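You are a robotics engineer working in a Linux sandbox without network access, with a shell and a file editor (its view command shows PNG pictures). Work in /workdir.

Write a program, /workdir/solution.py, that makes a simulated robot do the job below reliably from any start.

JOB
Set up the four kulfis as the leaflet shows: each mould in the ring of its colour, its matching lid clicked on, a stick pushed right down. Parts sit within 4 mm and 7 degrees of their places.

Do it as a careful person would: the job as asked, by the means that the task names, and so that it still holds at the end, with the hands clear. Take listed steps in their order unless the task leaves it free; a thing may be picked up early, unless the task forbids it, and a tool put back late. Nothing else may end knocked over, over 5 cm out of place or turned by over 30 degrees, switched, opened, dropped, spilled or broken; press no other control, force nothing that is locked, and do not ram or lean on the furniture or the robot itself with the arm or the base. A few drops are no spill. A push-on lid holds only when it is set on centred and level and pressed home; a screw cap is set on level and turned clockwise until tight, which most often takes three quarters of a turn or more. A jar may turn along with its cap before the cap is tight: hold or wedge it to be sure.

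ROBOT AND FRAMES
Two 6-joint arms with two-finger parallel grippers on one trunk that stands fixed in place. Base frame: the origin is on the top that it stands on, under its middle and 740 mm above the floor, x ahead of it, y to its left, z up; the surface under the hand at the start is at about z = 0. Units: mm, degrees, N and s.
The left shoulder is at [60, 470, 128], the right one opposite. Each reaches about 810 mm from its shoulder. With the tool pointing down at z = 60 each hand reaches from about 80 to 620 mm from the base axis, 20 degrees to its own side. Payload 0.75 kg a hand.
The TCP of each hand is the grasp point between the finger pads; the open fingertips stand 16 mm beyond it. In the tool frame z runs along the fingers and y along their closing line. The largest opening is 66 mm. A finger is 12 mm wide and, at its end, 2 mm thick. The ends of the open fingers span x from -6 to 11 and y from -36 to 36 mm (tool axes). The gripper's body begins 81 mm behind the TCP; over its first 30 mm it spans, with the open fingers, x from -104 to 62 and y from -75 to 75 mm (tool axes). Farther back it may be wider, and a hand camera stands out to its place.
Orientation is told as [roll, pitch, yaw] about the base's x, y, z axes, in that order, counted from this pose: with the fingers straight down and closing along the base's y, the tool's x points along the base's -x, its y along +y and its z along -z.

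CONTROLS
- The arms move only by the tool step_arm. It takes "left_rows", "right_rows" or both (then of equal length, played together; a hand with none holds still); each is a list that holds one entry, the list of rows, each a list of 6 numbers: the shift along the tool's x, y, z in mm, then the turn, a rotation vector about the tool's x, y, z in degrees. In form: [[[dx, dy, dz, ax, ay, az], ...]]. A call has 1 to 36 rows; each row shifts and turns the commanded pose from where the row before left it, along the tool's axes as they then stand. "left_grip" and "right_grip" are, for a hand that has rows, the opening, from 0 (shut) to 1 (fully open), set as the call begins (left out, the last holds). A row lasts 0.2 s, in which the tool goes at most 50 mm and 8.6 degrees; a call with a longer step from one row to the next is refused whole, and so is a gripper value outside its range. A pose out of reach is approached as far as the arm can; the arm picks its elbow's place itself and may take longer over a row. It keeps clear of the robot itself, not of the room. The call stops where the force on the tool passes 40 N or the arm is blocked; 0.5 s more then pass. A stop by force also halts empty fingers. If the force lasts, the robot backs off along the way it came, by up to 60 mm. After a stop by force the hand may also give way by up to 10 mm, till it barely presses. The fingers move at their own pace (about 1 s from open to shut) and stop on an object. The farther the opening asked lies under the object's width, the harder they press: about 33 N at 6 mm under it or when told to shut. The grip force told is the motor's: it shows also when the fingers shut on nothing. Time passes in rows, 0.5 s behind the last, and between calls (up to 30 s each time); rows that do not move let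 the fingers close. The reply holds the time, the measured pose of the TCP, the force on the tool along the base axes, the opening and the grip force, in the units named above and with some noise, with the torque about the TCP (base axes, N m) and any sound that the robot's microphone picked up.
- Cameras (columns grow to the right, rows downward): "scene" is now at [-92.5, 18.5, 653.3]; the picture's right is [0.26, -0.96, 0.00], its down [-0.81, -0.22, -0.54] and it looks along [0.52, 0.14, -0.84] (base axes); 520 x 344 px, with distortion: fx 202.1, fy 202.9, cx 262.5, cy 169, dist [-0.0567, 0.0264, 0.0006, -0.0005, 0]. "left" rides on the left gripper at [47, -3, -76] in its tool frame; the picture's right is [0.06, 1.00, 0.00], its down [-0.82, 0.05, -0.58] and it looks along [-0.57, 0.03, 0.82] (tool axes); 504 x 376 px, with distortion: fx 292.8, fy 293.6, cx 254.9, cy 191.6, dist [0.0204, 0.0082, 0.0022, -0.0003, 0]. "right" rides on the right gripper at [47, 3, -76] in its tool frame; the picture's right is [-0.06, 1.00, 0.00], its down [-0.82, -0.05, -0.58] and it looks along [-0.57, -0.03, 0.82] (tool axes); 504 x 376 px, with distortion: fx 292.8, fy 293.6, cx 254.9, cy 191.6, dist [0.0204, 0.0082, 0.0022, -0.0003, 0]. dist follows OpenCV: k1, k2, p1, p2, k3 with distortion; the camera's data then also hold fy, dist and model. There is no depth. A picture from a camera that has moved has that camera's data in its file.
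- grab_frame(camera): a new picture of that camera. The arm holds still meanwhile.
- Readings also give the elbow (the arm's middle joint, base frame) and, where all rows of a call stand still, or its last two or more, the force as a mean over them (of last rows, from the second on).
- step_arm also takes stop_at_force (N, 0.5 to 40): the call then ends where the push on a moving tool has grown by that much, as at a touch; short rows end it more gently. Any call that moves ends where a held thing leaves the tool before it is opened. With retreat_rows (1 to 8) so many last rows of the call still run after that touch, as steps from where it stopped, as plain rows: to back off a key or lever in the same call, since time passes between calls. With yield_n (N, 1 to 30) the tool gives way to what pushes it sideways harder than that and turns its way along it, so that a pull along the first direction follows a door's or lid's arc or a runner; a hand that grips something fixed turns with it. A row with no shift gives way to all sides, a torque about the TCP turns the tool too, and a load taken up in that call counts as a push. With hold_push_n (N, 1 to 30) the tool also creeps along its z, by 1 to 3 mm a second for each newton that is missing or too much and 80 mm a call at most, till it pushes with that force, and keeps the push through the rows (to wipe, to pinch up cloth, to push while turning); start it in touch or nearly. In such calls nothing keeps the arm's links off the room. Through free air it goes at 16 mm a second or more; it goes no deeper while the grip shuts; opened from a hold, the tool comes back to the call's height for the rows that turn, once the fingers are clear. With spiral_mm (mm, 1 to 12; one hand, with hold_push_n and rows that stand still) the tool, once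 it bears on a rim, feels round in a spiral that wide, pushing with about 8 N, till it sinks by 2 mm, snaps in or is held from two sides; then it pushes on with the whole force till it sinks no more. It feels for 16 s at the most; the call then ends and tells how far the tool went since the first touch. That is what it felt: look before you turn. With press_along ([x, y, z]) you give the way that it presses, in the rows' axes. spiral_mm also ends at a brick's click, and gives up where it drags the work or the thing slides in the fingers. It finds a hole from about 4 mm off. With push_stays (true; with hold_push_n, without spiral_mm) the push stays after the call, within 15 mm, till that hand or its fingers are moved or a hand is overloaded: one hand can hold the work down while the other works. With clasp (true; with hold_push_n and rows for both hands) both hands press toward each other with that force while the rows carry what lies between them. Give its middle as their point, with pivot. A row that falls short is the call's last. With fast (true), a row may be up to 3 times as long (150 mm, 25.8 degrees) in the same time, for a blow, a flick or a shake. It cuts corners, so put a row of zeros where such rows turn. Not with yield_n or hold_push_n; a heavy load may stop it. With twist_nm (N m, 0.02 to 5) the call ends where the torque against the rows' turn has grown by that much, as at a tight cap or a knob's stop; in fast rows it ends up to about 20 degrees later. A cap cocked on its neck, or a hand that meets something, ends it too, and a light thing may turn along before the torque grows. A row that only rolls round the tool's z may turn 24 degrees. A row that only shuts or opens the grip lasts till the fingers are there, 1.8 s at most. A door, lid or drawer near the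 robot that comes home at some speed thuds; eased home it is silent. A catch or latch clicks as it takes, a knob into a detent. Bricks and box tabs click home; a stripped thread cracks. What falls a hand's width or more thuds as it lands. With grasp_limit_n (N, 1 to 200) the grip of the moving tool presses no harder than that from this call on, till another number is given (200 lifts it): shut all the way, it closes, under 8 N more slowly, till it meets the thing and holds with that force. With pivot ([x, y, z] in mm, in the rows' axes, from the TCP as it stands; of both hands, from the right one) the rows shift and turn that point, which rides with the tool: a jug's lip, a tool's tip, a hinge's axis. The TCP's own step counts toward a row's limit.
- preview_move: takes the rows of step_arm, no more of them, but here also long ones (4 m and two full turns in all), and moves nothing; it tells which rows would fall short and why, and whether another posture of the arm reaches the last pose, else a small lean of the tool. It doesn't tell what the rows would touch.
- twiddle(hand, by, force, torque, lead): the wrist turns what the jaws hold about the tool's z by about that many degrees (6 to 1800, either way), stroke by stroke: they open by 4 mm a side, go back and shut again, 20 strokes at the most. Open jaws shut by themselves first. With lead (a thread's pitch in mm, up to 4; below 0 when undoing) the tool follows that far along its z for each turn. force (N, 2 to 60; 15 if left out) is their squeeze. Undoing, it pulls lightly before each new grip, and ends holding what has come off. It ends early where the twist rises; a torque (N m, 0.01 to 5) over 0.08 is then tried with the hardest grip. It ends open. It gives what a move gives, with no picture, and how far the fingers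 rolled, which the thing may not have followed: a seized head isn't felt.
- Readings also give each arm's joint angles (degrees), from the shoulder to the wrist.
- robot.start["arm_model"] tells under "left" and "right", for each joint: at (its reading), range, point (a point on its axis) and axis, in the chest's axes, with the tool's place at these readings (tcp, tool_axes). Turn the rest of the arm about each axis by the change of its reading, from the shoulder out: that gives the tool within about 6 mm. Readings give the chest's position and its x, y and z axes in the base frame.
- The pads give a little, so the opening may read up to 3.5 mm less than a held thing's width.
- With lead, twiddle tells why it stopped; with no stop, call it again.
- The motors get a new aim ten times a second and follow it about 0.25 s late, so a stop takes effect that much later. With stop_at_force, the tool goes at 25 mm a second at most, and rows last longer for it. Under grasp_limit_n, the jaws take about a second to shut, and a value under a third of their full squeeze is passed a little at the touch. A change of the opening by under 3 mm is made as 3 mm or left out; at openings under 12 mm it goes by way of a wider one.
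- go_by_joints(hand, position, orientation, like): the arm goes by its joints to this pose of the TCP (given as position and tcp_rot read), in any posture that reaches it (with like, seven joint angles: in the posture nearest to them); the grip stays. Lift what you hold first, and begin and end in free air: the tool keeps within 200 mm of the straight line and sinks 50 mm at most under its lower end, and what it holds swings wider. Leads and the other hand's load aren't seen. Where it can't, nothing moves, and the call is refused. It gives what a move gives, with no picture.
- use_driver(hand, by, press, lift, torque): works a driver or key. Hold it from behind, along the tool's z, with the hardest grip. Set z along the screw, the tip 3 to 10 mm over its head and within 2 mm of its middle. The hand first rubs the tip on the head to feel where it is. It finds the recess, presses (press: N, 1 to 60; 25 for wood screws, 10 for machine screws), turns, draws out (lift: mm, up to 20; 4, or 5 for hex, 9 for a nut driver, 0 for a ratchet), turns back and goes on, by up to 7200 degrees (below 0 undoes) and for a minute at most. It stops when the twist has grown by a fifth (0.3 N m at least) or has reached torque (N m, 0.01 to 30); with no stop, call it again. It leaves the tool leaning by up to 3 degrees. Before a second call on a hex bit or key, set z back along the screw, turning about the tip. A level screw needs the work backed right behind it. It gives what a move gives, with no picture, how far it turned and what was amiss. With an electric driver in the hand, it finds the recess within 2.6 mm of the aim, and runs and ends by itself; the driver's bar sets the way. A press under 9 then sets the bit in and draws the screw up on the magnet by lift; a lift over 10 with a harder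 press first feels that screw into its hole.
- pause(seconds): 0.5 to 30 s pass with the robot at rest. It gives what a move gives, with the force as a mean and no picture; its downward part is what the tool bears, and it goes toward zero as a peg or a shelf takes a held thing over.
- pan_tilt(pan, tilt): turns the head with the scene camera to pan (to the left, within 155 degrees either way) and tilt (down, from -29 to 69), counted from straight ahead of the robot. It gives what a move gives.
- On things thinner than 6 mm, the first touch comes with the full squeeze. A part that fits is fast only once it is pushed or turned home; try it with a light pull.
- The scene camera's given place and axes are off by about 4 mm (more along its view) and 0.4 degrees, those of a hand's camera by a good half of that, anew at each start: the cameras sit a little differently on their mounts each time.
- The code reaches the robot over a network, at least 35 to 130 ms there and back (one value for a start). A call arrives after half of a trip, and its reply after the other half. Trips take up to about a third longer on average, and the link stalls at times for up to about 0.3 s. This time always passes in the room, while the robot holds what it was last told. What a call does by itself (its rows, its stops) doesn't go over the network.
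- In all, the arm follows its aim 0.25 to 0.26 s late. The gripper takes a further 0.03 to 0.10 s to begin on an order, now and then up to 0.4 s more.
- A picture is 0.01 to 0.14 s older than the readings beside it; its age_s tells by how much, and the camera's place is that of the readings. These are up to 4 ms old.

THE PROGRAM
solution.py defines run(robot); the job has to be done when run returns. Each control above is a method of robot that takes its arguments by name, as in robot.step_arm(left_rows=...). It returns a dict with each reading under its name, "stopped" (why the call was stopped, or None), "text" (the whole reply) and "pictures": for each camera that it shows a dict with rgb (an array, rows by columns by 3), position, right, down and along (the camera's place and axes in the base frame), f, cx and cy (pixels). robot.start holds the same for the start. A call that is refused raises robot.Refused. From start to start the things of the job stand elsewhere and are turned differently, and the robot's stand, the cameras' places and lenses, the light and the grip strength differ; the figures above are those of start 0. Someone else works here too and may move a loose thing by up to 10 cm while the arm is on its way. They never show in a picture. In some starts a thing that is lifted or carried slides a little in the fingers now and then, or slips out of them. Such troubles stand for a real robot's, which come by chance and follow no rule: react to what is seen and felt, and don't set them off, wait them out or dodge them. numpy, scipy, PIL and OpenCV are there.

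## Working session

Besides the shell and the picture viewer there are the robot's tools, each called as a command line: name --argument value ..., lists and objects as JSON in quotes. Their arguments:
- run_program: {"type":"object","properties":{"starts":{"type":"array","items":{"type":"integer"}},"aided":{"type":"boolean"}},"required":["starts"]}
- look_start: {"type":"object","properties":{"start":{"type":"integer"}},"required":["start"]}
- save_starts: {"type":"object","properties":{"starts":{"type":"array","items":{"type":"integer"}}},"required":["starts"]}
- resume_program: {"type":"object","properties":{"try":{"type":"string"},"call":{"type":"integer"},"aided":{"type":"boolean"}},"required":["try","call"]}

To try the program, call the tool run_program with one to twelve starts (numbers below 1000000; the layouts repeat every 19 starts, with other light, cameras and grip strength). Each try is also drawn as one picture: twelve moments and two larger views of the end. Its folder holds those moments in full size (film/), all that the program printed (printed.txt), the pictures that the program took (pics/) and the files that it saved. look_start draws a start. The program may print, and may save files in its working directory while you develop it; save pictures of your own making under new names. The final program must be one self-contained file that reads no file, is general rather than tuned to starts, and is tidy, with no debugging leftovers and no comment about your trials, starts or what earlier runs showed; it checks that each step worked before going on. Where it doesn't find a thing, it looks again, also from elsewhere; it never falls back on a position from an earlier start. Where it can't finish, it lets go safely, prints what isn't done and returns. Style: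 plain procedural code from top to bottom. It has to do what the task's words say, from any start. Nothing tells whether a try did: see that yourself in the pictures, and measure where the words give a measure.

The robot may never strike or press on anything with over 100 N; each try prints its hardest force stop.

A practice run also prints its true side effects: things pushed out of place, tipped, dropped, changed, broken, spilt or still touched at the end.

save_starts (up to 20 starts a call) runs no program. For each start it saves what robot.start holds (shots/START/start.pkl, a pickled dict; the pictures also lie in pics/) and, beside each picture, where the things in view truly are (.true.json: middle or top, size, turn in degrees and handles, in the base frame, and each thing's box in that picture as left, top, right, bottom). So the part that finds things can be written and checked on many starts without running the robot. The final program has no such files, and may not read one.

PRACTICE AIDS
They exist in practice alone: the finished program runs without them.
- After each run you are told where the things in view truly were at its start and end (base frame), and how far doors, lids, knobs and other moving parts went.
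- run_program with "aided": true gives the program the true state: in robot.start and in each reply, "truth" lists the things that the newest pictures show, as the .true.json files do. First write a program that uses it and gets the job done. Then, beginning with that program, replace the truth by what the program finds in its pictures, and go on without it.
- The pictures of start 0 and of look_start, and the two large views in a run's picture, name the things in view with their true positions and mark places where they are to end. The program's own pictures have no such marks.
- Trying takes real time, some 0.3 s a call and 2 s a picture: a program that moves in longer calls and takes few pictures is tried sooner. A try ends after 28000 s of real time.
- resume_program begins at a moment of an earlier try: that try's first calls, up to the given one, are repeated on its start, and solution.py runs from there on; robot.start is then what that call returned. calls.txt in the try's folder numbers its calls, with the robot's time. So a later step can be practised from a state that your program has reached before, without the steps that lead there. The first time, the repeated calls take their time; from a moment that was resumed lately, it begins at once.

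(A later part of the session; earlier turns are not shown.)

run_program --starts '[0,3,6,9,10,11,15,17]' --aided true

```text
start 0: the program ran to its end; ended at 184 s after 100 calls; force stops 0; side effects: none; picture: runs/014_start0/film.png
truly, at the start (base frame, mm): kulfi stand middle [381.0, 124.0, 25.0], turned 45.0 degrees; mango mould middle [264.0, 530.0, 19.0], turned 51.0 degrees; bamboo stick middle [490.0, -95.0, 67.0], turned -90.0 degrees; pistachio mould middle [362.0, 429.0, 49.0], turned 84.0 degrees; bamboo stick middle [490.0, -135.0, 67.0], turned -90.0 degrees; rose mould middle [261.0, 285.0, 19.0], turned -51.0 degrees; bamboo stick middle [490.0, -175.0, 67.0], turned -90.0 degrees; chocolate mould middle [449.0, 475.0, 49.0], turned 39.0 degrees; bamboo stick middle [490.0, -215.0, 67.0], turned -90.0 degrees; yellow mould lid middle [291.0, -261.0, 16.0], turned 31.0 degrees; green mould lid middle [447.0, -90.0, 20.0], turned -2.0 degrees; pink mould lid middle [330.0, -72.0, 20.0], turned 69.0 degrees; brown mould lid middle [431.0, -193.0, 20.0], turned 161.0 degrees; stick board middle [395.0, -155.0, 17.0], turned -90.0 degrees; mould board middle [391.0, 406.0, 5.0], turned -91.0 degrees; kulfi leaflet middle [635.0, 186.0, 133.0], turned -91.0 degrees
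truly, at the end (base frame, mm): kulfi stand middle [381.0, 124.0, 25.0], turned 45.0 degrees; mango mould middle [305.0, 46.0, 47.0], turned 144.0 degrees; bamboo stick middle [490.0, -95.0, 67.0], turned -90.0 degrees; pistachio mould middle [364.0, 418.0, 49.0], turned 120.0 degrees; bamboo stick middle [490.0, -135.0, 67.0], turned -90.0 degrees; rose mould middle [261.0, 285.0, 19.0], turned -51.0 degrees; bamboo stick middle [490.0, -175.0, 67.0], turned -90.0 degrees; chocolate mould middle [449.0, 475.0, 49.0], turned 39.0 degrees; bamboo stick middle [490.0, -215.0, 67.0], turned -90.0 degrees; yellow mould lid middle [291.0, -261.0, 16.0], turned 31.0 degrees; green mould lid middle [447.0, -90.0, 20.0], turned -2.0 degrees; pink mould lid middle [330.0, -72.0, 20.0], turned 69.0 degrees; brown mould lid middle [431.0, -193.0, 20.0], turned 161.0 degrees; mould board middle [391.0, 406.0, 5.0], turned -91.0 degrees; yellow t-shirt middle [333.0, -491.0, 32.0], its own corners (two of the hem, then the upper outer ends) [[254.0, -495.0, 1.0], [326.0, -487.0, 1.0], [382.0, -589.0, 1.0], [278.0, -414.0, 1.0]], the middle of its top edge [417.0, -514.0, 5.0], 21% lying open; kulfi leaflet middle [635.0, 186.0, 133.0], turned -91.0 degrees
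A call was refused: row 1 steps farther than a row can; nothing moved
Not done: green mould, pink mould, brown mould, yellow lid, green lid, pink lid, brown lid, yellow stick, green stick, pink stick, brown stick

start 3: the program ran to its end; ended at 887 s after 525 calls; force stops 0; side effects: none; picture: runs/014_start3/film.png
truly, at the start (base frame, mm): kulfi stand middle [304.0, 139.0, 25.0], turned 3.0 degrees; mango mould middle [344.0, 327.0, 49.0], turned 17.0 degrees; bamboo stick middle [440.0, -145.0, 67.0], turned -90.0 degrees; pistachio mould middle [409.0, 285.0, 49.0], turned 4.0 degrees; bamboo stick middle [440.0, -185.0, 67.0], turned -90.0 degrees; rose mould middle [215.0, 305.0, 19.0], turned 93.0 degrees; bamboo stick middle [440.0, -225.0, 67.0], turned -90.0 degrees; chocolate mould middle [364.0, 491.0, 19.0], turned 12.0 degrees; bamboo stick middle [440.0, -265.0, 67.0], turned -90.0 degrees; yellow mould lid middle [266.0, -252.0, 20.0], turned -90.0 degrees; green mould lid middle [354.0, -158.0, 20.0], turned -90.0 degrees; pink mould lid middle [269.0, -112.0, 20.0], turned 32.0 degrees; brown mould lid middle [338.0, -266.0, 20.0], turned -166.0 degrees; stick board middle [345.0, -205.0, 17.0], turned -90.0 degrees; kulfi leaflet middle [590.0, 92.0, 133.0], turned -89.0 degrees; mould board middle [359.0, 355.0, 5.0], turned -94.0 degrees
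truly, at the end (base frame, mm): kulfi stand middle [304.0, 139.0, 25.0], turned 3.0 degrees; mango mould middle [197.0, 132.0, 47.0], turned -25.0 degrees; bamboo stick middle [197.0, 133.0, 77.0], turned -32.0 degrees; pistachio mould middle [354.0, 216.0, 20.0], turned 59.0 degrees; bamboo stick middle [507.0, -143.0, 8.0], turned -109.0 degrees; rose mould middle [339.0, 141.0, 47.0], turned 178.0 degrees; bamboo stick middle [440.0, -225.0, 67.0], turned -90.0 degrees; chocolate mould middle [412.0, 145.0, 47.0], turned 163.0 degrees; bamboo stick middle [440.0, -265.0, 67.0], turned -90.0 degrees; yellow mould lid middle [197.0, 132.0, 90.0], turned -121.0 degrees; green mould lid middle [355.0, -159.0, 20.0], turned -89.0 degrees; pink mould lid middle [339.0, 141.0, 90.0], turned 63.0 degrees; brown mould lid middle [412.0, 145.0, 90.0], turned -56.0 degrees; yellow t-shirt middle [283.0, -541.0, 32.0], its own corners (two of the hem, then the upper outer ends) [[204.0, -545.0, 1.0], [276.0, -537.0, 1.0], [332.0, -639.0, 1.0], [228.0, -464.0, 1.0]], the middle of its top edge [367.0, -564.0, 5.0], 21% lying open; mould board middle [360.0, 355.0, 5.0], turned -94.0 degrees; blue napkin middle [293.0, 666.0, 22.0], its own corners [[250.0, 675.0, 1.0], [288.0, 779.0, 1.0], [254.0, 678.0, 54.0], [360.0, 541.0, 3.0]], 21% lying open
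Not done: green mould, green lid, green stick, pink stick, brown stick

start 6: the program ran to its end; ended at 889 s after 531 calls; force stops 0; side effects: none; picture: runs/014_start6/film.png
truly, at the start (base frame, mm): kulfi stand middle [363.0, -14.0, 25.0], turned 115.0 degrees; mango mould middle [343.0, 360.0, 49.0], turned -89.0 degrees; bamboo stick middle [490.0, -245.0, 67.0], turned -90.0 degrees; pistachio mould middle [425.0, 219.0, 49.0], turned -80.0 degrees; bamboo stick middle [490.0, -285.0, 67.0], turned -90.0 degrees; rose mould middle [330.0, 195.0, 49.0], turned -116.0 degrees; bamboo stick middle [490.0, -325.0, 67.0], turned -90.0 degrees; chocolate mould middle [453.0, 358.0, 49.0], turned 110.0 degrees; bamboo stick middle [490.0, -365.0, 67.0], turned -90.0 degrees; yellow mould lid middle [322.0, -410.0, 17.0], turned -16.0 degrees; green mould lid middle [414.0, -242.0, 20.0], turned -77.0 degrees; pink mould lid middle [316.0, -258.0, 20.0], turned -90.0 degrees; brown mould lid middle [438.0, -384.0, 20.0], turned 1.0 degrees; stick board middle [395.0, -305.0, 17.0], turned -90.0 degrees; kulfi leaflet middle [633.0, 25.0, 133.0], turned -92.0 degrees; mould board middle [397.0, 271.0, 5.0], turned -94.0 degrees
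truly, at the end (base frame, mm): kulfi stand middle [363.0, -14.0, 25.0], turned 115.0 degrees; mango mould middle [551.0, 260.0, 19.0], turned 126.0 degrees; bamboo stick middle [388.0, -169.0, 3.0], turned -94.0 degrees; pistachio mould middle [378.0, -47.0, 47.0], turned -108.0 degrees; bamboo stick middle [378.0, -47.0, 77.0], turned -16.0 degrees; rose mould middle [523.0, 170.0, 20.0], turned -13.0 degrees; bamboo stick middle [366.0, -158.0, 7.0], turned 68.0 degrees; chocolate mould middle [317.0, 84.0, 47.0], turned -102.0 degrees; bamboo stick middle [316.0, 84.0, 77.0], turned -45.0 degrees; yellow mould lid middle [316.0, -407.0, 11.0], turned -6.0 degrees; green mould lid middle [378.0, -47.0, 90.0], turned -62.0 degrees; pink mould lid middle [303.0, -214.0, 20.0], turned -96.0 degrees; brown mould lid middle [317.0, 84.0, 90.0], turned 47.0 degrees; blue napkin middle [341.0, 568.0, 25.0], its own corners [[300.0, 576.0, 1.0], [338.0, 678.0, 1.0], [292.0, 587.0, 49.0], [407.0, 444.0, 3.0]], 21% lying open; yellow t-shirt middle [333.0, -641.0, 32.0], its own corners (two of the hem, then the upper outer ends) [[254.0, -645.0, 1.0], [326.0, -637.0, 1.0], [382.0, -739.0, 1.0], [279.0, -564.0, 1.0]], the middle of its top edge [417.0, -664.0, 5.0], 21% lying open; mould board middle [397.0, 271.0, 5.0], turned -94.0 degrees
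Not done: yellow mould, pink mould, yellow lid, pink lid, yellow stick, pink stick

start 9: the program ran to its end; ended at 1079 s after 599 calls; force stops 0; side effects: none; picture: runs/014_start9/film.png
truly, at the start (base frame, mm): kulfi stand middle [357.0, 50.0, 25.0], turned 42.0 degrees; mango mould middle [338.0, 354.0, 49.0], turned 76.0 degrees; bamboo stick middle [490.0, -195.0, 67.0], turned -90.0 degrees; pistachio mould middle [453.0, 297.0, 49.0], turned 163.0 degrees; bamboo stick middle [490.0, -235.0, 67.0], turned -90.0 degrees; rose mould middle [345.0, 268.0, 49.0], turned 89.0 degrees; bamboo stick middle [490.0, -275.0, 67.0], turned -90.0 degrees; chocolate mould middle [398.0, 419.0, 49.0], turned -178.0 degrees; bamboo stick middle [490.0, -315.0, 67.0], turned -90.0 degrees; yellow mould lid middle [316.0, -302.0, 20.0], turned -90.0 degrees; green mould lid middle [432.0, -191.0, 20.0], turned 34.0 degrees; pink mould lid middle [327.0, -165.0, 20.0], turned 11.0 degrees; brown mould lid middle [420.0, -323.0, 20.0], turned 178.0 degrees; stick board middle [395.0, -255.0, 17.0], turned -90.0 degrees; mould board middle [368.0, 336.0, 5.0], turned -78.0 degrees; kulfi leaflet middle [643.0, 13.0, 133.0], turned -90.0 degrees
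truly, at the end (base frame, mm): 
Not done: yellow lid, yellow stick

start 10: the program ran to its end; ended at 1753 s after 1133 calls; force stops 0; side effects: none; picture: runs/014_start10/film.png
truly, at the start (base frame, mm): kulfi stand middle [316.0, 138.0, 25.0], turned -22.0 degrees; mango mould middle [276.0, 455.0, 49.0], turned 83.0 degrees; bamboo stick middle [440.0, -145.0, 67.0], turned -90.0 degrees; pistachio mould middle [390.0, 318.0, 49.0], turned -90.0 degrees; bamboo stick middle [440.0, -185.0, 67.0], turned -90.0 degrees; rose mould middle [309.0, 314.0, 49.0], turned 37.0 degrees; bamboo stick middle [440.0, -225.0, 67.0], turned -90.0 degrees; chocolate mould middle [372.0, 435.0, 49.0], turned -169.0 degrees; bamboo stick middle [440.0, -265.0, 67.0], turned -90.0 degrees; yellow mould lid middle [266.0, -252.0, 20.0], turned -90.0 degrees; green mould lid middle [354.0, -158.0, 20.0], turned -90.0 degrees; pink mould lid middle [279.0, -137.0, 20.0], turned -72.0 degrees; brown mould lid middle [354.0, -252.0, 20.0], turned -90.0 degrees; stick board middle [345.0, -205.0, 17.0], turned -90.0 degrees; kulfi leaflet middle [588.0, 88.0, 133.0], turned -90.0 degrees; mould board middle [340.0, 365.0, 5.0], turned -90.0 degrees
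truly, at the end (base frame, mm): kulfi stand middle [316.0, 138.0, 25.0], turned -22.0 degrees; mango mould middle [218.0, 179.0, 47.0], turned 47.0 degrees; bamboo stick middle [366.0, 31.0, 3.0], turned 73.0 degrees; pistachio mould middle [282.0, 152.0, 47.0], turned -121.0 degrees; rose mould middle [349.0, 123.0, 47.0], turned 17.0 degrees; bamboo stick middle [440.0, -225.0, 67.0], turned -90.0 degrees; chocolate mould middle [416.0, 97.0, 47.0], turned 103.0 degrees; bamboo stick middle [440.0, -265.0, 67.0], turned -90.0 degrees; yellow mould lid middle [218.0, 179.0, 90.0], turned 37.0 degrees; green mould lid middle [282.0, 152.0, 90.0], turned 4.0 degrees; pink mould lid middle [349.0, 123.0, 90.0], turned -129.0 degrees; brown mould lid middle [354.0, -252.0, 20.0], turned -90.0 degrees; yellow t-shirt middle [283.0, -541.0, 32.0], its own corners (two of the hem, then the upper outer ends) [[204.0, -545.0, 1.0], [276.0, -537.0, 1.0], [332.0, -639.0, 1.0], [228.0, -464.0, 1.0]], the middle of its top edge [367.0, -564.0, 5.0], 21% lying open; mould board middle [340.0, 365.0, 5.0], turned -90.0 degrees; blue napkin middle [292.0, 668.0, 25.0], its own corners [[250.0, 676.0, 1.0], [288.0, 778.0, 1.0], [242.0, 687.0, 49.0], [357.0, 544.0, 3.0]], 21% lying open; stick board middle [345.0, -205.0, 17.0], turned -90.0 degrees
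Not done: brown lid, green stick, pink stick, brown stick

start 11: the program ran to its end; ended at 1082 s after 605 calls; force stops 0; side effects: none; picture: runs/014_start11/film.png
truly, at the start (base frame, mm): kulfi stand middle [335.0, 165.0, 25.0], turned 147.0 degrees; mango mould middle [336.0, 457.0, 49.0], turned -86.0 degrees; bamboo stick middle [490.0, -95.0, 67.0], turned -90.0 degrees; pistachio mould middle [362.0, 359.0, 49.0], turned 63.0 degrees; bamboo stick middle [490.0, -135.0, 67.0], turned -90.0 degrees; rose mould middle [253.0, 378.0, 19.0], turned -90.0 degrees; bamboo stick middle [490.0, -175.0, 67.0], turned -90.0 degrees; chocolate mould middle [457.0, 501.0, 49.0], turned 24.0 degrees; bamboo stick middle [490.0, -215.0, 67.0], turned -90.0 degrees; yellow mould lid middle [308.0, -210.0, 20.0], turned -68.0 degrees; green mould lid middle [404.0, -108.0, 20.0], turned -90.0 degrees; pink mould lid middle [316.0, -108.0, 20.0], turned -90.0 degrees; brown mould lid middle [429.0, -259.0, 17.0], turned 58.0 degrees; stick board middle [395.0, -155.0, 17.0], turned -90.0 degrees; kulfi leaflet middle [631.0, 210.0, 133.0], turned -92.0 degrees; mould board middle [390.0, 414.0, 5.0], turned -86.0 degrees
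truly, at the end (base frame, mm): kulfi stand middle [335.0, 165.0, 25.0], turned 147.0 degrees; mango mould middle [425.0, 107.0, 47.0], turned -130.0 degrees; bamboo stick middle [424.0, 107.0, 77.0], turned 7.0 degrees; pistachio mould middle [365.0, 145.0, 47.0], turned 42.0 degrees; bamboo stick middle [365.0, 145.0, 77.0], turned -10.0 degrees; rose mould middle [305.0, 185.0, 47.0], turned -59.0 degrees; bamboo stick middle [561.0, -182.0, 8.0], turned -114.0 degrees; chocolate mould middle [245.0, 223.0, 47.0], turned -30.0 degrees; bamboo stick middle [305.0, 185.0, 77.0], turned 32.0 degrees; yellow mould lid middle [425.0, 107.0, 90.0], turned 62.0 degrees; green mould lid middle [365.0, 145.0, 90.0], turned -118.0 degrees; pink mould lid middle [305.0, 185.0, 90.0], turned -75.0 degrees; brown mould lid middle [245.0, 223.0, 90.0], turned -175.0 degrees; yellow t-shirt middle [333.0, -491.0, 32.0], its own corners (two of the hem, then the upper outer ends) [[254.0, -495.0, 1.0], [326.0, -487.0, 1.0], [382.0, -589.0, 1.0], [278.0, -414.0, 1.0]], the middle of its top edge [417.0, -514.0, 5.0], 21% lying open; mould board middle [390.0, 414.0, 5.0], turned -86.0 degrees; blue napkin middle [342.0, 718.0, 25.0], its own corners [[300.0, 726.0, 1.0], [338.0, 828.0, 1.0], [292.0, 737.0, 49.0], [407.0, 594.0, 3.0]], 21% lying open
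Not done: brown stick

start 15: the program ran to its end; ended at 1462 s after 807 calls; force stops 0; side effects: none; picture: runs/014_start15/film.png
truly, at the start (base frame, mm): kulfi stand middle [317.0, 62.0, 25.0], turned -178.0 degrees; mango mould middle [215.0, 560.0, 20.0], turned -92.0 degrees; bamboo stick middle [436.0, -41.0, 67.0], turned -89.0 degrees; pistachio mould middle [355.0, 417.0, 49.0], turned 82.0 degrees; bamboo stick middle [437.0, -81.0, 67.0], turned -89.0 degrees; rose mould middle [251.0, 439.0, 49.0], turned 73.0 degrees; bamboo stick middle [438.0, -121.0, 67.0], turned -89.0 degrees; chocolate mould middle [413.0, 566.0, 49.0], turned 135.0 degrees; bamboo stick middle [439.0, -161.0, 67.0], turned -89.0 degrees; yellow mould lid middle [294.0, -208.0, 17.0], turned -23.0 degrees; green mould lid middle [380.0, -41.0, 20.0], turned 116.0 degrees; pink mould lid middle [278.0, -49.0, 20.0], turned 6.0 degrees; brown mould lid middle [391.0, -177.0, 20.0], turned 89.0 degrees; kulfi leaflet middle [580.0, 180.0, 133.0], turned -90.0 degrees; stick board middle [342.0, -103.0, 17.0], turned -89.0 degrees; mould board middle [350.0, 480.0, 5.0], turned -93.0 degrees
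truly, at the end (base frame, mm): kulfi stand middle [317.0, 61.0, 25.0], turned -178.0 degrees; mango mould middle [425.0, 66.0, 47.0], turned -82.0 degrees; bamboo stick middle [354.0, 62.0, 77.0], turned -49.0 degrees; pistachio mould middle [354.0, 62.0, 47.0], turned -79.0 degrees; bamboo stick middle [282.0, 60.0, 77.0], turned -41.0 degrees; rose mould middle [281.0, 60.0, 47.0], turned -61.0 degrees; bamboo stick middle [208.0, 57.0, 77.0], turned -17.0 degrees; chocolate mould middle [208.0, 56.0, 47.0], turned -162.0 degrees; bamboo stick middle [437.0, -162.0, 67.0], turned -89.0 degrees; yellow mould lid middle [343.0, 14.0, 11.0], turned -36.0 degrees; green mould lid middle [354.0, 62.0, 90.0], turned 172.0 degrees; pink mould lid middle [281.0, 60.0, 90.0], turned -4.0 degrees; brown mould lid middle [208.0, 56.0, 90.0], turned 172.0 degrees; yellow t-shirt middle [283.0, -441.0, 32.0], its own corners (two of the hem, then the upper outer ends) [[204.0, -445.0, 1.0], [276.0, -437.0, 1.0], [332.0, -539.0, 1.0], [228.0, -364.0, 1.0]], the middle of its top edge [367.0, -464.0, 5.0], 21% lying open; mould board middle [350.0, 480.0, 5.0], turned -93.0 degrees; blue napkin middle [291.0, 768.0, 25.0], its own corners [[250.0, 776.0, 1.0], [288.0, 878.0, 1.0], [242.0, 787.0, 49.0], [357.0, 644.0, 3.0]], 21% lying open
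Not done: yellow lid, yellow stick

start 17: the program ran to its end; ended at 1531 s after 855 calls; force stops 0; side effects: none; picture: runs/014_start17/film.png
truly, at the start (base frame, mm): kulfi stand middle [309.0, 172.0, 25.0], turned 41.0 degrees; mango mould middle [335.0, 614.0, 19.0], turned -14.0 degrees; bamboo stick middle [440.0, -45.0, 67.0], turned -90.0 degrees; pistachio mould middle [394.0, 387.0, 49.0], turned 56.0 degrees; bamboo stick middle [440.0, -85.0, 67.0], turned -90.0 degrees; rose mould middle [272.0, 381.0, 49.0], turned 23.0 degrees; bamboo stick middle [440.0, -125.0, 67.0], turned -90.0 degrees; chocolate mould middle [384.0, 600.0, 19.0], turned 17.0 degrees; bamboo stick middle [440.0, -165.0, 67.0], turned -90.0 degrees; yellow mould lid middle [245.0, -199.0, 17.0], turned -92.0 degrees; green mould lid middle [386.0, -24.0, 20.0], turned -113.0 degrees; pink mould lid middle [272.0, -24.0, 20.0], turned 77.0 degrees; brown mould lid middle [382.0, -174.0, 20.0], turned 104.0 degrees; stick board middle [345.0, -105.0, 17.0], turned -90.0 degrees; kulfi leaflet middle [574.0, 252.0, 133.0], turned -92.0 degrees; mould board middle [340.0, 465.0, 5.0], turned -90.0 degrees
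truly, at the end (base frame, mm): kulfi stand middle [309.0, 172.0, 25.0], turned 41.0 degrees; mango mould middle [229.0, 101.0, 47.0], turned 44.0 degrees; pistachio mould middle [281.0, 148.0, 47.0], turned 133.0 degrees; bamboo stick middle [343.0, 54.0, 3.0], turned -57.0 degrees; rose mould middle [336.0, 195.0, 47.0], turned 116.0 degrees; bamboo stick middle [390.0, 243.0, 77.0], turned -148.0 degrees; chocolate mould middle [390.0, 243.0, 47.0], turned 144.0 degrees; yellow mould lid middle [306.0, -83.0, 20.0], turned -5.0 degrees; green mould lid middle [281.0, 148.0, 90.0], turned 70.0 degrees; pink mould lid middle [336.0, 195.0, 90.0], turned 102.0 degrees; brown mould lid middle [390.0, 243.0, 90.0], turned 157.0 degrees; yellow t-shirt middle [283.0, -441.0, 32.0], its own corners (two of the hem, then the upper outer ends) [[204.0, -445.0, 1.0], [276.0, -437.0, 1.0], [332.0, -539.0, 1.0], [228.0, -364.0, 1.0]], the middle of its top edge [367.0, -464.0, 5.0], 21% lying open; mould board middle [340.0, 464.0, 5.0], turned -90.0 degrees; kulfi leaflet middle [574.0, 252.0, 133.0], turned -92.0 degrees; blue napkin middle [292.0, 768.0, 25.0], its own corners [[250.0, 776.0, 1.0], [288.0, 878.0, 1.0], [243.0, 787.0, 49.0], [359.0, 643.0, 3.0]], 21% lying open
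Not done: yellow lid, yellow stick
```

```bash
cd /workdir && ls && wc -l src/*.py && ls runs | tail -30 && cat dev/build.sh
```

```text
__pycache__
dev
pics
py
runs
shots
solution.py
src
start0
v
  188 src/p1_base.py
  133 src/p2_motion.py
  310 src/p3_vision.py
  161 src/p4_plan.py
   77 src/p5_calibrate.py
  225 src/p6_find.py
  157 src/p7_grasp.py
  271 src/p8_handle.py
  151 src/p9_run.py
 1673 total
009_start8
009_start9
010_start7
010_start9
011_start7
011_start9
012_start0
012_start16
012_start7
012_start8
013_start0
013_start1
013_start13
013_start16
013_start17
013_start18
013_start2
013_start3
013_start4
013_start5
013_start7
013_start8
014_start0
014_start10
014_start11
014_start15
014_start17
014_start3
014_start6
014_start9
#!/bin/bash
# no argument: final program (say() lines stripped); else with dev log and the given test files
cd /workdir
if [ -n "$1" ]; then cat src/p*.py dev/devlog.py "$@" > solution.py; else python3 dev/final.py; fi
cat src/p*.py dev/devlog.py > dev/lib.py
python3 -m py_compile solution.py; python3 -m pyflakes solution.py 2>/dev/null | head
```

```bash
cd /workdir && cat src/p1_base.py src/p2_motion.py
```

```text
"""Set up four kulfis: every mould into its ring, then the lids clicked on, then the sticks pushed down.

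Millimetres, degrees, newtons. A part's pose is its foot (middle of its underside) and its up axis.
A hand's pose is the middle between its fingertips and the tool's axes.
"""
import cv2
import numpy as np
from scipy.optimize import least_squares
from scipy.spatial import cKDTree
from scipy.spatial.transform import Rotation

# ---------------------------------------------------------------- the robot

HANDS = ("left", "right")
OTHER = {"left": "right", "right": "left"}
MIRROR = {"left": -1.0, "right": 1.0}
UPPER_ARM, ELBOW_BEND, FOREARM, WRIST_TO_TCP = 305.94, 11.31, 300.0, 199.7
JOINT_LOW = np.array([-100.0, -75.0, 24.0, -150.0, 18.0, -168.0])
JOINT_HIGH = np.array([120.0, 64.0, 150.0, 150.0, 121.0, 168.0])
TIP_IN_TOOL = np.array([3.5, 0.0, 16.0])
FULL_GAP = 66.0
TOOL_DOWN = np.diag([-1.0, 1.0, -1.0])
UP = np.array([0.0, 0.0, 1.0])
LENS = ("f", "fy", "cx", "cy", "dist")
FINGERTIP_EDGES = np.array([[(4.8, 2.5, -1.0), (9.0, 10.5, -21.0), (-1, 0, 0)],        # from, to, way into the finger
                            [(3.5, 0.0, -0.1), (-3.5, 0.0, 0.2), (0, 1, 0)],
                            [(-5.9, 0.0, -2.5), (-9.0, 0.0, -21.0), (1, 0, 0)]])
SAG = np.array([0.0, 0.155, 0.17, 0.0, 0.4, 0.0])             # degrees a joint gives per N m of its own weight
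STICTION = np.array([0.26, 0.2, 0.42, 0.12, 0.15, 0.2])       # degrees a moving joint trails its command
STIFFNESS = np.array([3.6, 3.6, 4.8, 1.4, 1.4, 0.8])          # N m for each degree that a joint is held back
STICTION_PER_NM = np.array([0.0, 0.07, 0.0, 0.0, 0.0, 0.0])

# ---------------------------------------------------------------- the kit

COLOURS = ("yellow", "green", "pink", "brown")                # in their order along the stand
STICKS = [("stick", number) for number in range(4)]           # the other parts are named (kind, colour)
RING_PITCH, RING_OUTER, RING_INNER = 72.0, 29.85, 21.8
STAND_HALF, STAND_TOP, BOARD_TOP = np.array([150.0, 40.0]), 49.0, 9.0
RAIL_TOP = 33.0
LEAFLET_FOOT, LEAFLET_LEAN, LEAFLET_SPAN = 485.0, 0.7, (-215.0, 470.0)     # the slope and the y that the leaflet may take
WALL_AHEAD, WALL_RIGHT, WALL_LEFT = 680.0, -620.0, 770.0                   # the walls stand no nearer than this
HEIGHT = {"mould": 80.0, "lid": 21.0, "stick": 115.0}
PIVOT = {"mould": 58.0, "lid": 12.0, "stick": 70.0, "stand": STAND_TOP, "ring": 0.0, "fingers": 0.0}   # best-seen height
SOLIDS = {      # from height, to height, radius below, radius above
    "mould": [(0.0, 65.0, 15.5, 23.0), (65.0, 80.0, 23.0, 23.0)], "lid": [(0.0, 12.0, 27.0, 27.0), (12.0, 21.0, 8.0, 8.0)],
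    "stick": [(0.0, 115.0, 3.0, 3.0)], "socket": [(0.0, RAIL_TOP, 19.0, 19.0)],
    "pole": [(0.0, 700.0, 35.0, 35.0)], "base": [(0.0, 40.0, 110.0, 110.0), (40.0, 170.0, 70.0, 70.0)],
}
PROFILES = {    # corners from foot to top: radius, height, whether the next face is coloured, whether the corner shows
    "mould": [(0.0, 0.0, 0, 0), (15.5, 0.0, 0, 1), (21.4, 52.1, 1, 1), (22.9, 65.0, 0, 1), (22.9, 80.0, 0, 0),
              (21.8, 80.0, 0, 0), (21.8, 76.0, 0, 0)],
    "lid": [(0.0, 0.0, 1, 0), (26.4, 0.0, 1, 1), (26.6, 12.5, 1, 1), (8.0, 12.5, 1, 1), (8.0, 21.0, 1, 1),
            (5.3, 21.0, 1, 1), (3.8, 16.5, 0, 0)],
    "stick": [(0.0, 0.0, 1, 0), (1.6, 0.0, 1, 0), (3.0, 3.0, 1, 0), (3.0, 112.0, 1, 0), (1.6, 115.0, 1, 0),
              (0.0, 115.0, 1, 0)],
}
TINTS = {       # hue, its half width, and the least saturation, in log-ratio colour space
    "yellow": (-77.0, 15.0, 0.36), "green": (-118.0, 25.0, 0.22), "pink": (26.0, 28.0, 0.12),
    "brown": (-36.0, 28.0, 0.15), "wood": (-64.0, 17.0, 0.18),
}
SUPPORT = {"stand": 0.6, "mould": 0.62, "lid": 0.66, "stick": 0.78}   # the least share of found edges for a sighting
EDGES = {"stand": 170, "mould": 85, "lid": 80, "stick": 45}           # and the least number of edge points in view
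HOME = {"mould": 7.0, "lid": 79.5, "stick": 19.5}                     # the height of each part's foot when it is home
MOUTH = {"mould": STAND_TOP, "lid": 87.0, "stick": 100.5}              # the height at which its foot goes in
GRASP = {       # height of the fingers' lowest corner, their reach past the axis, the width there, lift at the goal
    "mould": (59.0, 12.0, 45.8, 80.0), "lid": (14.0, 6.0, 16.0, 45.0), "stick": (93.0, 6.0, 6.0, 115.0),
}
SKIRT_TOP, SKIRT_WIDTH = 11.5, 53.0                                   # an upturned lid is taken by its skirt
DESCENT = {"mould": (43, 34, 20, 8), "lid": (87, 83, 80.5), "stick": (100, 96, 91, 70, 45, 26, 19)}    # heights of the foot
STAND_OFF, RELAY_COST, HAND_OVER_COST = 50.0, 7.0, 14.0
TILTS = np.arange(-170.0, 181.0, 10.0)
TABLE_SPOTS = [(380, 520), (380, 300), (250, 400), (420, -330), (420, -120), (280, -220), (240, 580), (240, 220),
               (260, -400), (260, -40), (420, 90), (190, 90), (430, 660), (180, -220), (170, 330), (400, -500)]

arms = {}       # per hand: command, readings and calibration
world = {}      # the robot, the last reply and all that has been seen


# ---------------------------------------------------------------- geometry

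def unit(v):
    v = np.asarray(v, float)
    return v / np.maximum(np.linalg.norm(v, axis=-1, keepdims=True), 1e-9)


def length(v):
    return np.linalg.norm(v, axis=-1)


def angle(a, b):
    return np.degrees(np.arccos(np.clip((unit(a) * unit(b)).sum(-1), -1, 1)))


def turn(vector):
    return Rotation.from_rotvec(vector, degrees=True).as_matrix()


def turn_vector(matrix):
    return Rotation.from_matrix(matrix).as_rotvec(degrees=True)


def about(axis, degrees):
    """Rotation matrices about base axis 0, 1 or 2, for any array of angles."""
    a = np.radians(np.asarray(degrees, float))
    i, j = (axis + 1) % 3, (axis + 2) % 3
    m = np.zeros(a.shape + (3, 3))
    m[..., axis, axis] = 1
    m[..., i, i] = m[..., j, j] = np.cos(a)
    m[..., j, i], m[..., i, j] = np.sin(a), -np.sin(a)
    return m


def frame_of(axis):
    """Axes whose z is the given direction."""
    z = unit(axis)
    x = unit(np.cross([0.0, 1.0, 0.0], z) if abs(z[2]) > 0.7 else np.cross(UP, z))
    return np.stack([x, np.cross(z, x), z], -1)


def spokes(count):
    a = np.arange(count) * 2 * np.pi / count
    return np.c_[np.cos(a), np.sin(a), np.zeros(count)]


# ---------------------------------------------------------------- kinematics

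def shoulder(hand):
    return np.array([60.0, -470.0 * MIRROR[hand], 127.9])


def chain(hand, q):
    """TCP, tool axes, and the point and axis of every joint."""
    s = MIRROR[hand]
    waist = about(2, s * q[..., 0])
    elbow = shoulder(hand) + (waist @ about(1, q[..., 1] + ELBOW_BEND))[..., 2] * UPPER_ARM
    forearm = waist @ about(1, q[..., 1] + q[..., 2])
    wrist = elbow + forearm[..., 2] * FOREARM
    rolled = forearm @ about(2, s * q[..., 3])
    tool = rolled @ about(1, q[..., 4]) @ about(2, s * q[..., 5])
    base = np.broadcast_to(shoulder(hand), wrist.shape)
    points = np.stack([base, base, elbow, wrist, wrist, wrist], -2)
    axes = np.stack([s * waist[..., 2], waist[..., 1], waist[..., 1],
                     s * forearm[..., 2], rolled[..., 1], s * tool[..., 2]], -2)
    return wrist + tool[..., 2] * WRIST_TO_TCP, tool, points, axes


def solve_joints(hand, tcp, tool):
    """Joint angles for TCP poses, elbow up; NaN where the arm is too short."""
    s = MIRROR[hand]
    w = tcp - tool[..., 2] * WRIST_TO_TCP - shoulder(hand)
    d = length(w)
    with np.errstate(invalid="ignore"):
        lift = np.degrees(np.arccos((UPPER_ARM ** 2 + d * d - FOREARM ** 2) / (2 * UPPER_ARM * d)))
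        fold = np.degrees(np.arccos((d * d - UPPER_ARM ** 2 - FOREARM ** 2) / (2 * UPPER_ARM * FOREARM)))
    heading = np.degrees(np.arctan2(w[..., 1], w[..., 0]))
    lean = angle(w, UP) - lift
    m = np.swapaxes(about(2, heading) @ about(1, lean + fold), -1, -2) @ tool
    wrist = np.degrees([s * np.arctan2(m[..., 1, 2], m[..., 0, 2]), np.arccos(np.clip(m[..., 2, 2], -1, 1)),
                        s * np.arctan2(m[..., 2, 1], -m[..., 2, 0])])
    return np.stack([s * heading, lean - ELBOW_BEND, fold + ELBOW_BEND, *wrist], -1)


def hand_pose(hand, q=None):
    """Where the fingertips truly are at these joint readings (default: the present ones)."""
    arm = arms[hand]
    tcp, tool = chain(hand, (arm["q"] if q is None else q) + arm["zero"])[:2]
    return tcp + tool @ arm["tip"], tool


def joints_for(hand, tip, tool):
    arm = arms[hand]
    return solve_joints(hand, tip - tool @ arm["tip"], tool) - arm["zero"]


def joint_margin(q):
    """Degrees to the nearest limit of the range in use; negative where out of it."""
    return np.nan_to_num(np.minimum(q - JOINT_LOW, JOINT_HIGH - q).min(-1), nan=-99.0)


def weight_torques(hand, q):
    tcp, tool, points, axes = chain(hand, q)
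    torques = np.zeros(6)
    for mass, centre, joints in ((0.8, (points[1] + points[2]) / 2, 2), (0.75, (points[2] + points[3]) / 2, 4),
                                 (0.9, points[3] + tool[:, 2] * 70, 6)):
        torques[:joints] -= np.cross(axes, centre - points)[:joints, 2] * mass * 9.81e-3
    return torques


# ---------------------------------------------------------------- motion

def take_readings(reply):
    world["reply"] = reply
    world["heard"] += str(reply.get("heard", ""))
    for hand in HANDS:
        tool = Rotation.from_euler("xyz", reply[hand + "_tcp_rot"], degrees=True).as_matrix() @ TOOL_DOWN
        q = solve_joints(hand, np.array(reply[hand + "_position"], float), tool)
        told = np.delete(np.array(reply[hand + "_joint angles"], float), 2)
        arms[hand]["q"] = q if np.abs(q - told).max() < 1.5 else told
        arms[hand]["gap"] = reply[hand + "_finger_gap"]
        arms[hand]["force"] = np.array(reply.get(hand + "_mean force", reply[hand + "_force"]), float)


def sag(hand, q):
    return -SAG * weight_torques(hand, q)


def stiction(hand, q):
    return STICTION + STICTION_PER_NM * np.abs(weight_torques(hand, q))


def send(hand, commands, **options):
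    """Play joint commands as rows. True if the call ran through."""
    arm = arms[hand]
    tcp, tool = chain(hand, np.array([arm["command"], *commands]))[:2]
    back = np.swapaxes(tool[:-1], 1, 2)
    rows = np.c_[(back @ np.diff(tcp, axis=0)[..., None])[..., 0], turn_vector(back @ tool[1:])]
    reply = world["robot"].step_arm(**{hand + "_rows": [rows.tolist()]}, **options)
    take_readings(reply)
    arm["command"] = np.array(commands[-1])
    if reply["stopped"] or any("out of reach" in key for key in reply):
        arm["command"] = arm["q"].copy()
        return False
    return True


def follow(hand, path, speed=36.0, rest=0):
    """Go through joint poses at up to speed mm a row, leading each joint by its sag and friction."""
    arm = arms[hand]
    began = previous = arm["q"]
    command, rows = arm["command"], []
    for q in path:
        way = np.clip((q - previous) / 0.08, -1, 1)
        goal = q + sag(hand, q) + arm["bias"] + way * stiction(hand, q)
        tcp, tool = chain(hand, np.linspace(command, goal, 9))[:2]
        turned = length(turn_vector(np.swapaxes(tool[:-1], 1, 2) @ tool[1:])).max()
        count = int(max(length(np.diff(tcp, axis=0)).max() * 8 / speed, turned * 8 / 7.5)) + 1
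        rows += list(np.linspace(command, goal, count + 1)[1:])
        began, previous, command = previous, q, goal
    rows += [command] * rest
    for first in range(0, len(rows), 36):
        if not send(hand, rows[first:first + 36]):
            return False
    arm["moved"] = np.where((arm["q"] - began) * way > 0, arm["q"] - began, 0.0)
    return True


def learn_bias(hand):
    """After a move in free air: take over what the sag and friction model has missed."""
    arm = arms[hand]
    q, moved = arm["q"], arm["moved"]
    lead, band = arm["command"] - q - sag(hand, q), stiction(hand, q)
    slid = np.abs(moved) > 0.12
    seen = np.where(slid, lead - np.sign(moved) * band, np.clip(arm["bias"], lead - band, lead + band))
    arm["bias"] += 0.6 * (seen - arm["bias"])


def settle(hand, tip, tool, within, tries, point=np.zeros(3), height_counts=True):
    """Bring a point that rides on the hand onto its goal, by the joint readings. Returns how far off it is left."""
    for attempt in range(tries + 1):
        now, axes = hand_pose(hand)
        off = now + axes @ point - tip - tool @ point
        allowed = UP * np.clip(off[2], -2.5, 5.0) * (not height_counts)
        left = length(off - allowed)
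        if attempt == tries or (left < within and length(turn_vector(axes @ tool.T)) < within + 0.7):
            break
        goal = joints_for(hand, tip + allowed, tool)
        if np.isnan(goal).any() or not follow(hand, [goal], 12.0):
            return np.inf
        learn_bias(hand)
    return left


def straight(hand, tip, tool, step=12.0):
    """Joint poses along the straight line from the hand to this pose."""
    now, axes = hand_pose(hand)
    twist = turn_vector(tool @ axes.T)
    count = int(max(length(tip - now) / step, length(twist) / 6)) + 1
    t = np.linspace(0, 1, count + 1)[1:, None]
    return joints_for(hand, now + (tip - now) * t, turn(twist * t) @ axes)


def slide(hand, tip, tool, speed=12.0):
    path = straight(hand, tip, tool, speed * 0.7)
    return not np.isnan(path).any() and follow(hand, path, speed)


def grip(hand, gap, **options):
    arm = arms[hand]
    send(hand, [arm["command"]] * 2, **{hand + "_grip": float(np.clip(gap / FULL_GAP, 0, 1))}, **options)
    for _ in range(4):
        before = arm["gap"]
        if abs(before - gap) < 1.0:
            break
        send(hand, [arm["command"]])
        if abs(arm["gap"] - before) < 0.3:
            break
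    return arm["gap"]


def wake(robot):
    """The first command is the level pose, from which the soft arms have sagged a little."""
    world.clear()
    world.update(robot=robot, white={}, stand=None, calibration=np.zeros(27), parts={}, sockets=[],
                 seated={}, done=set(), lost={}, heard="")
    for hand in HANDS:
        arms[hand] = dict(zero=np.zeros(6), tip=TIP_IN_TOOL.copy(), bias=np.zeros(6), moved=np.zeros(6), held=None,
                          planned=[], offering=False)
    take_readings(robot.start)
    for hand in HANDS:
        arm = arms[hand]
        tcp, tool = chain(hand, arm["q"])[:2]
        picture = robot.start["pictures"][hand]
        axes = np.array([picture["right"], picture["down"], picture["along"]]).T
        arm["mount"] = (tool.T @ (picture["position"] - tcp), turn(turn_vector(tool.T @ axes)))
        arm["given mount"] = arm["mount"]
        arm["lens"] = {key: picture[key] for key in LENS}
        arm["command"] = arm["q"] + sag(hand, arm["q"])
        if length(turn_vector(tool @ TOOL_DOWN)) < 3:
            arm["command"] = solve_joints(hand, tcp + UP * 9, TOOL_DOWN)
```

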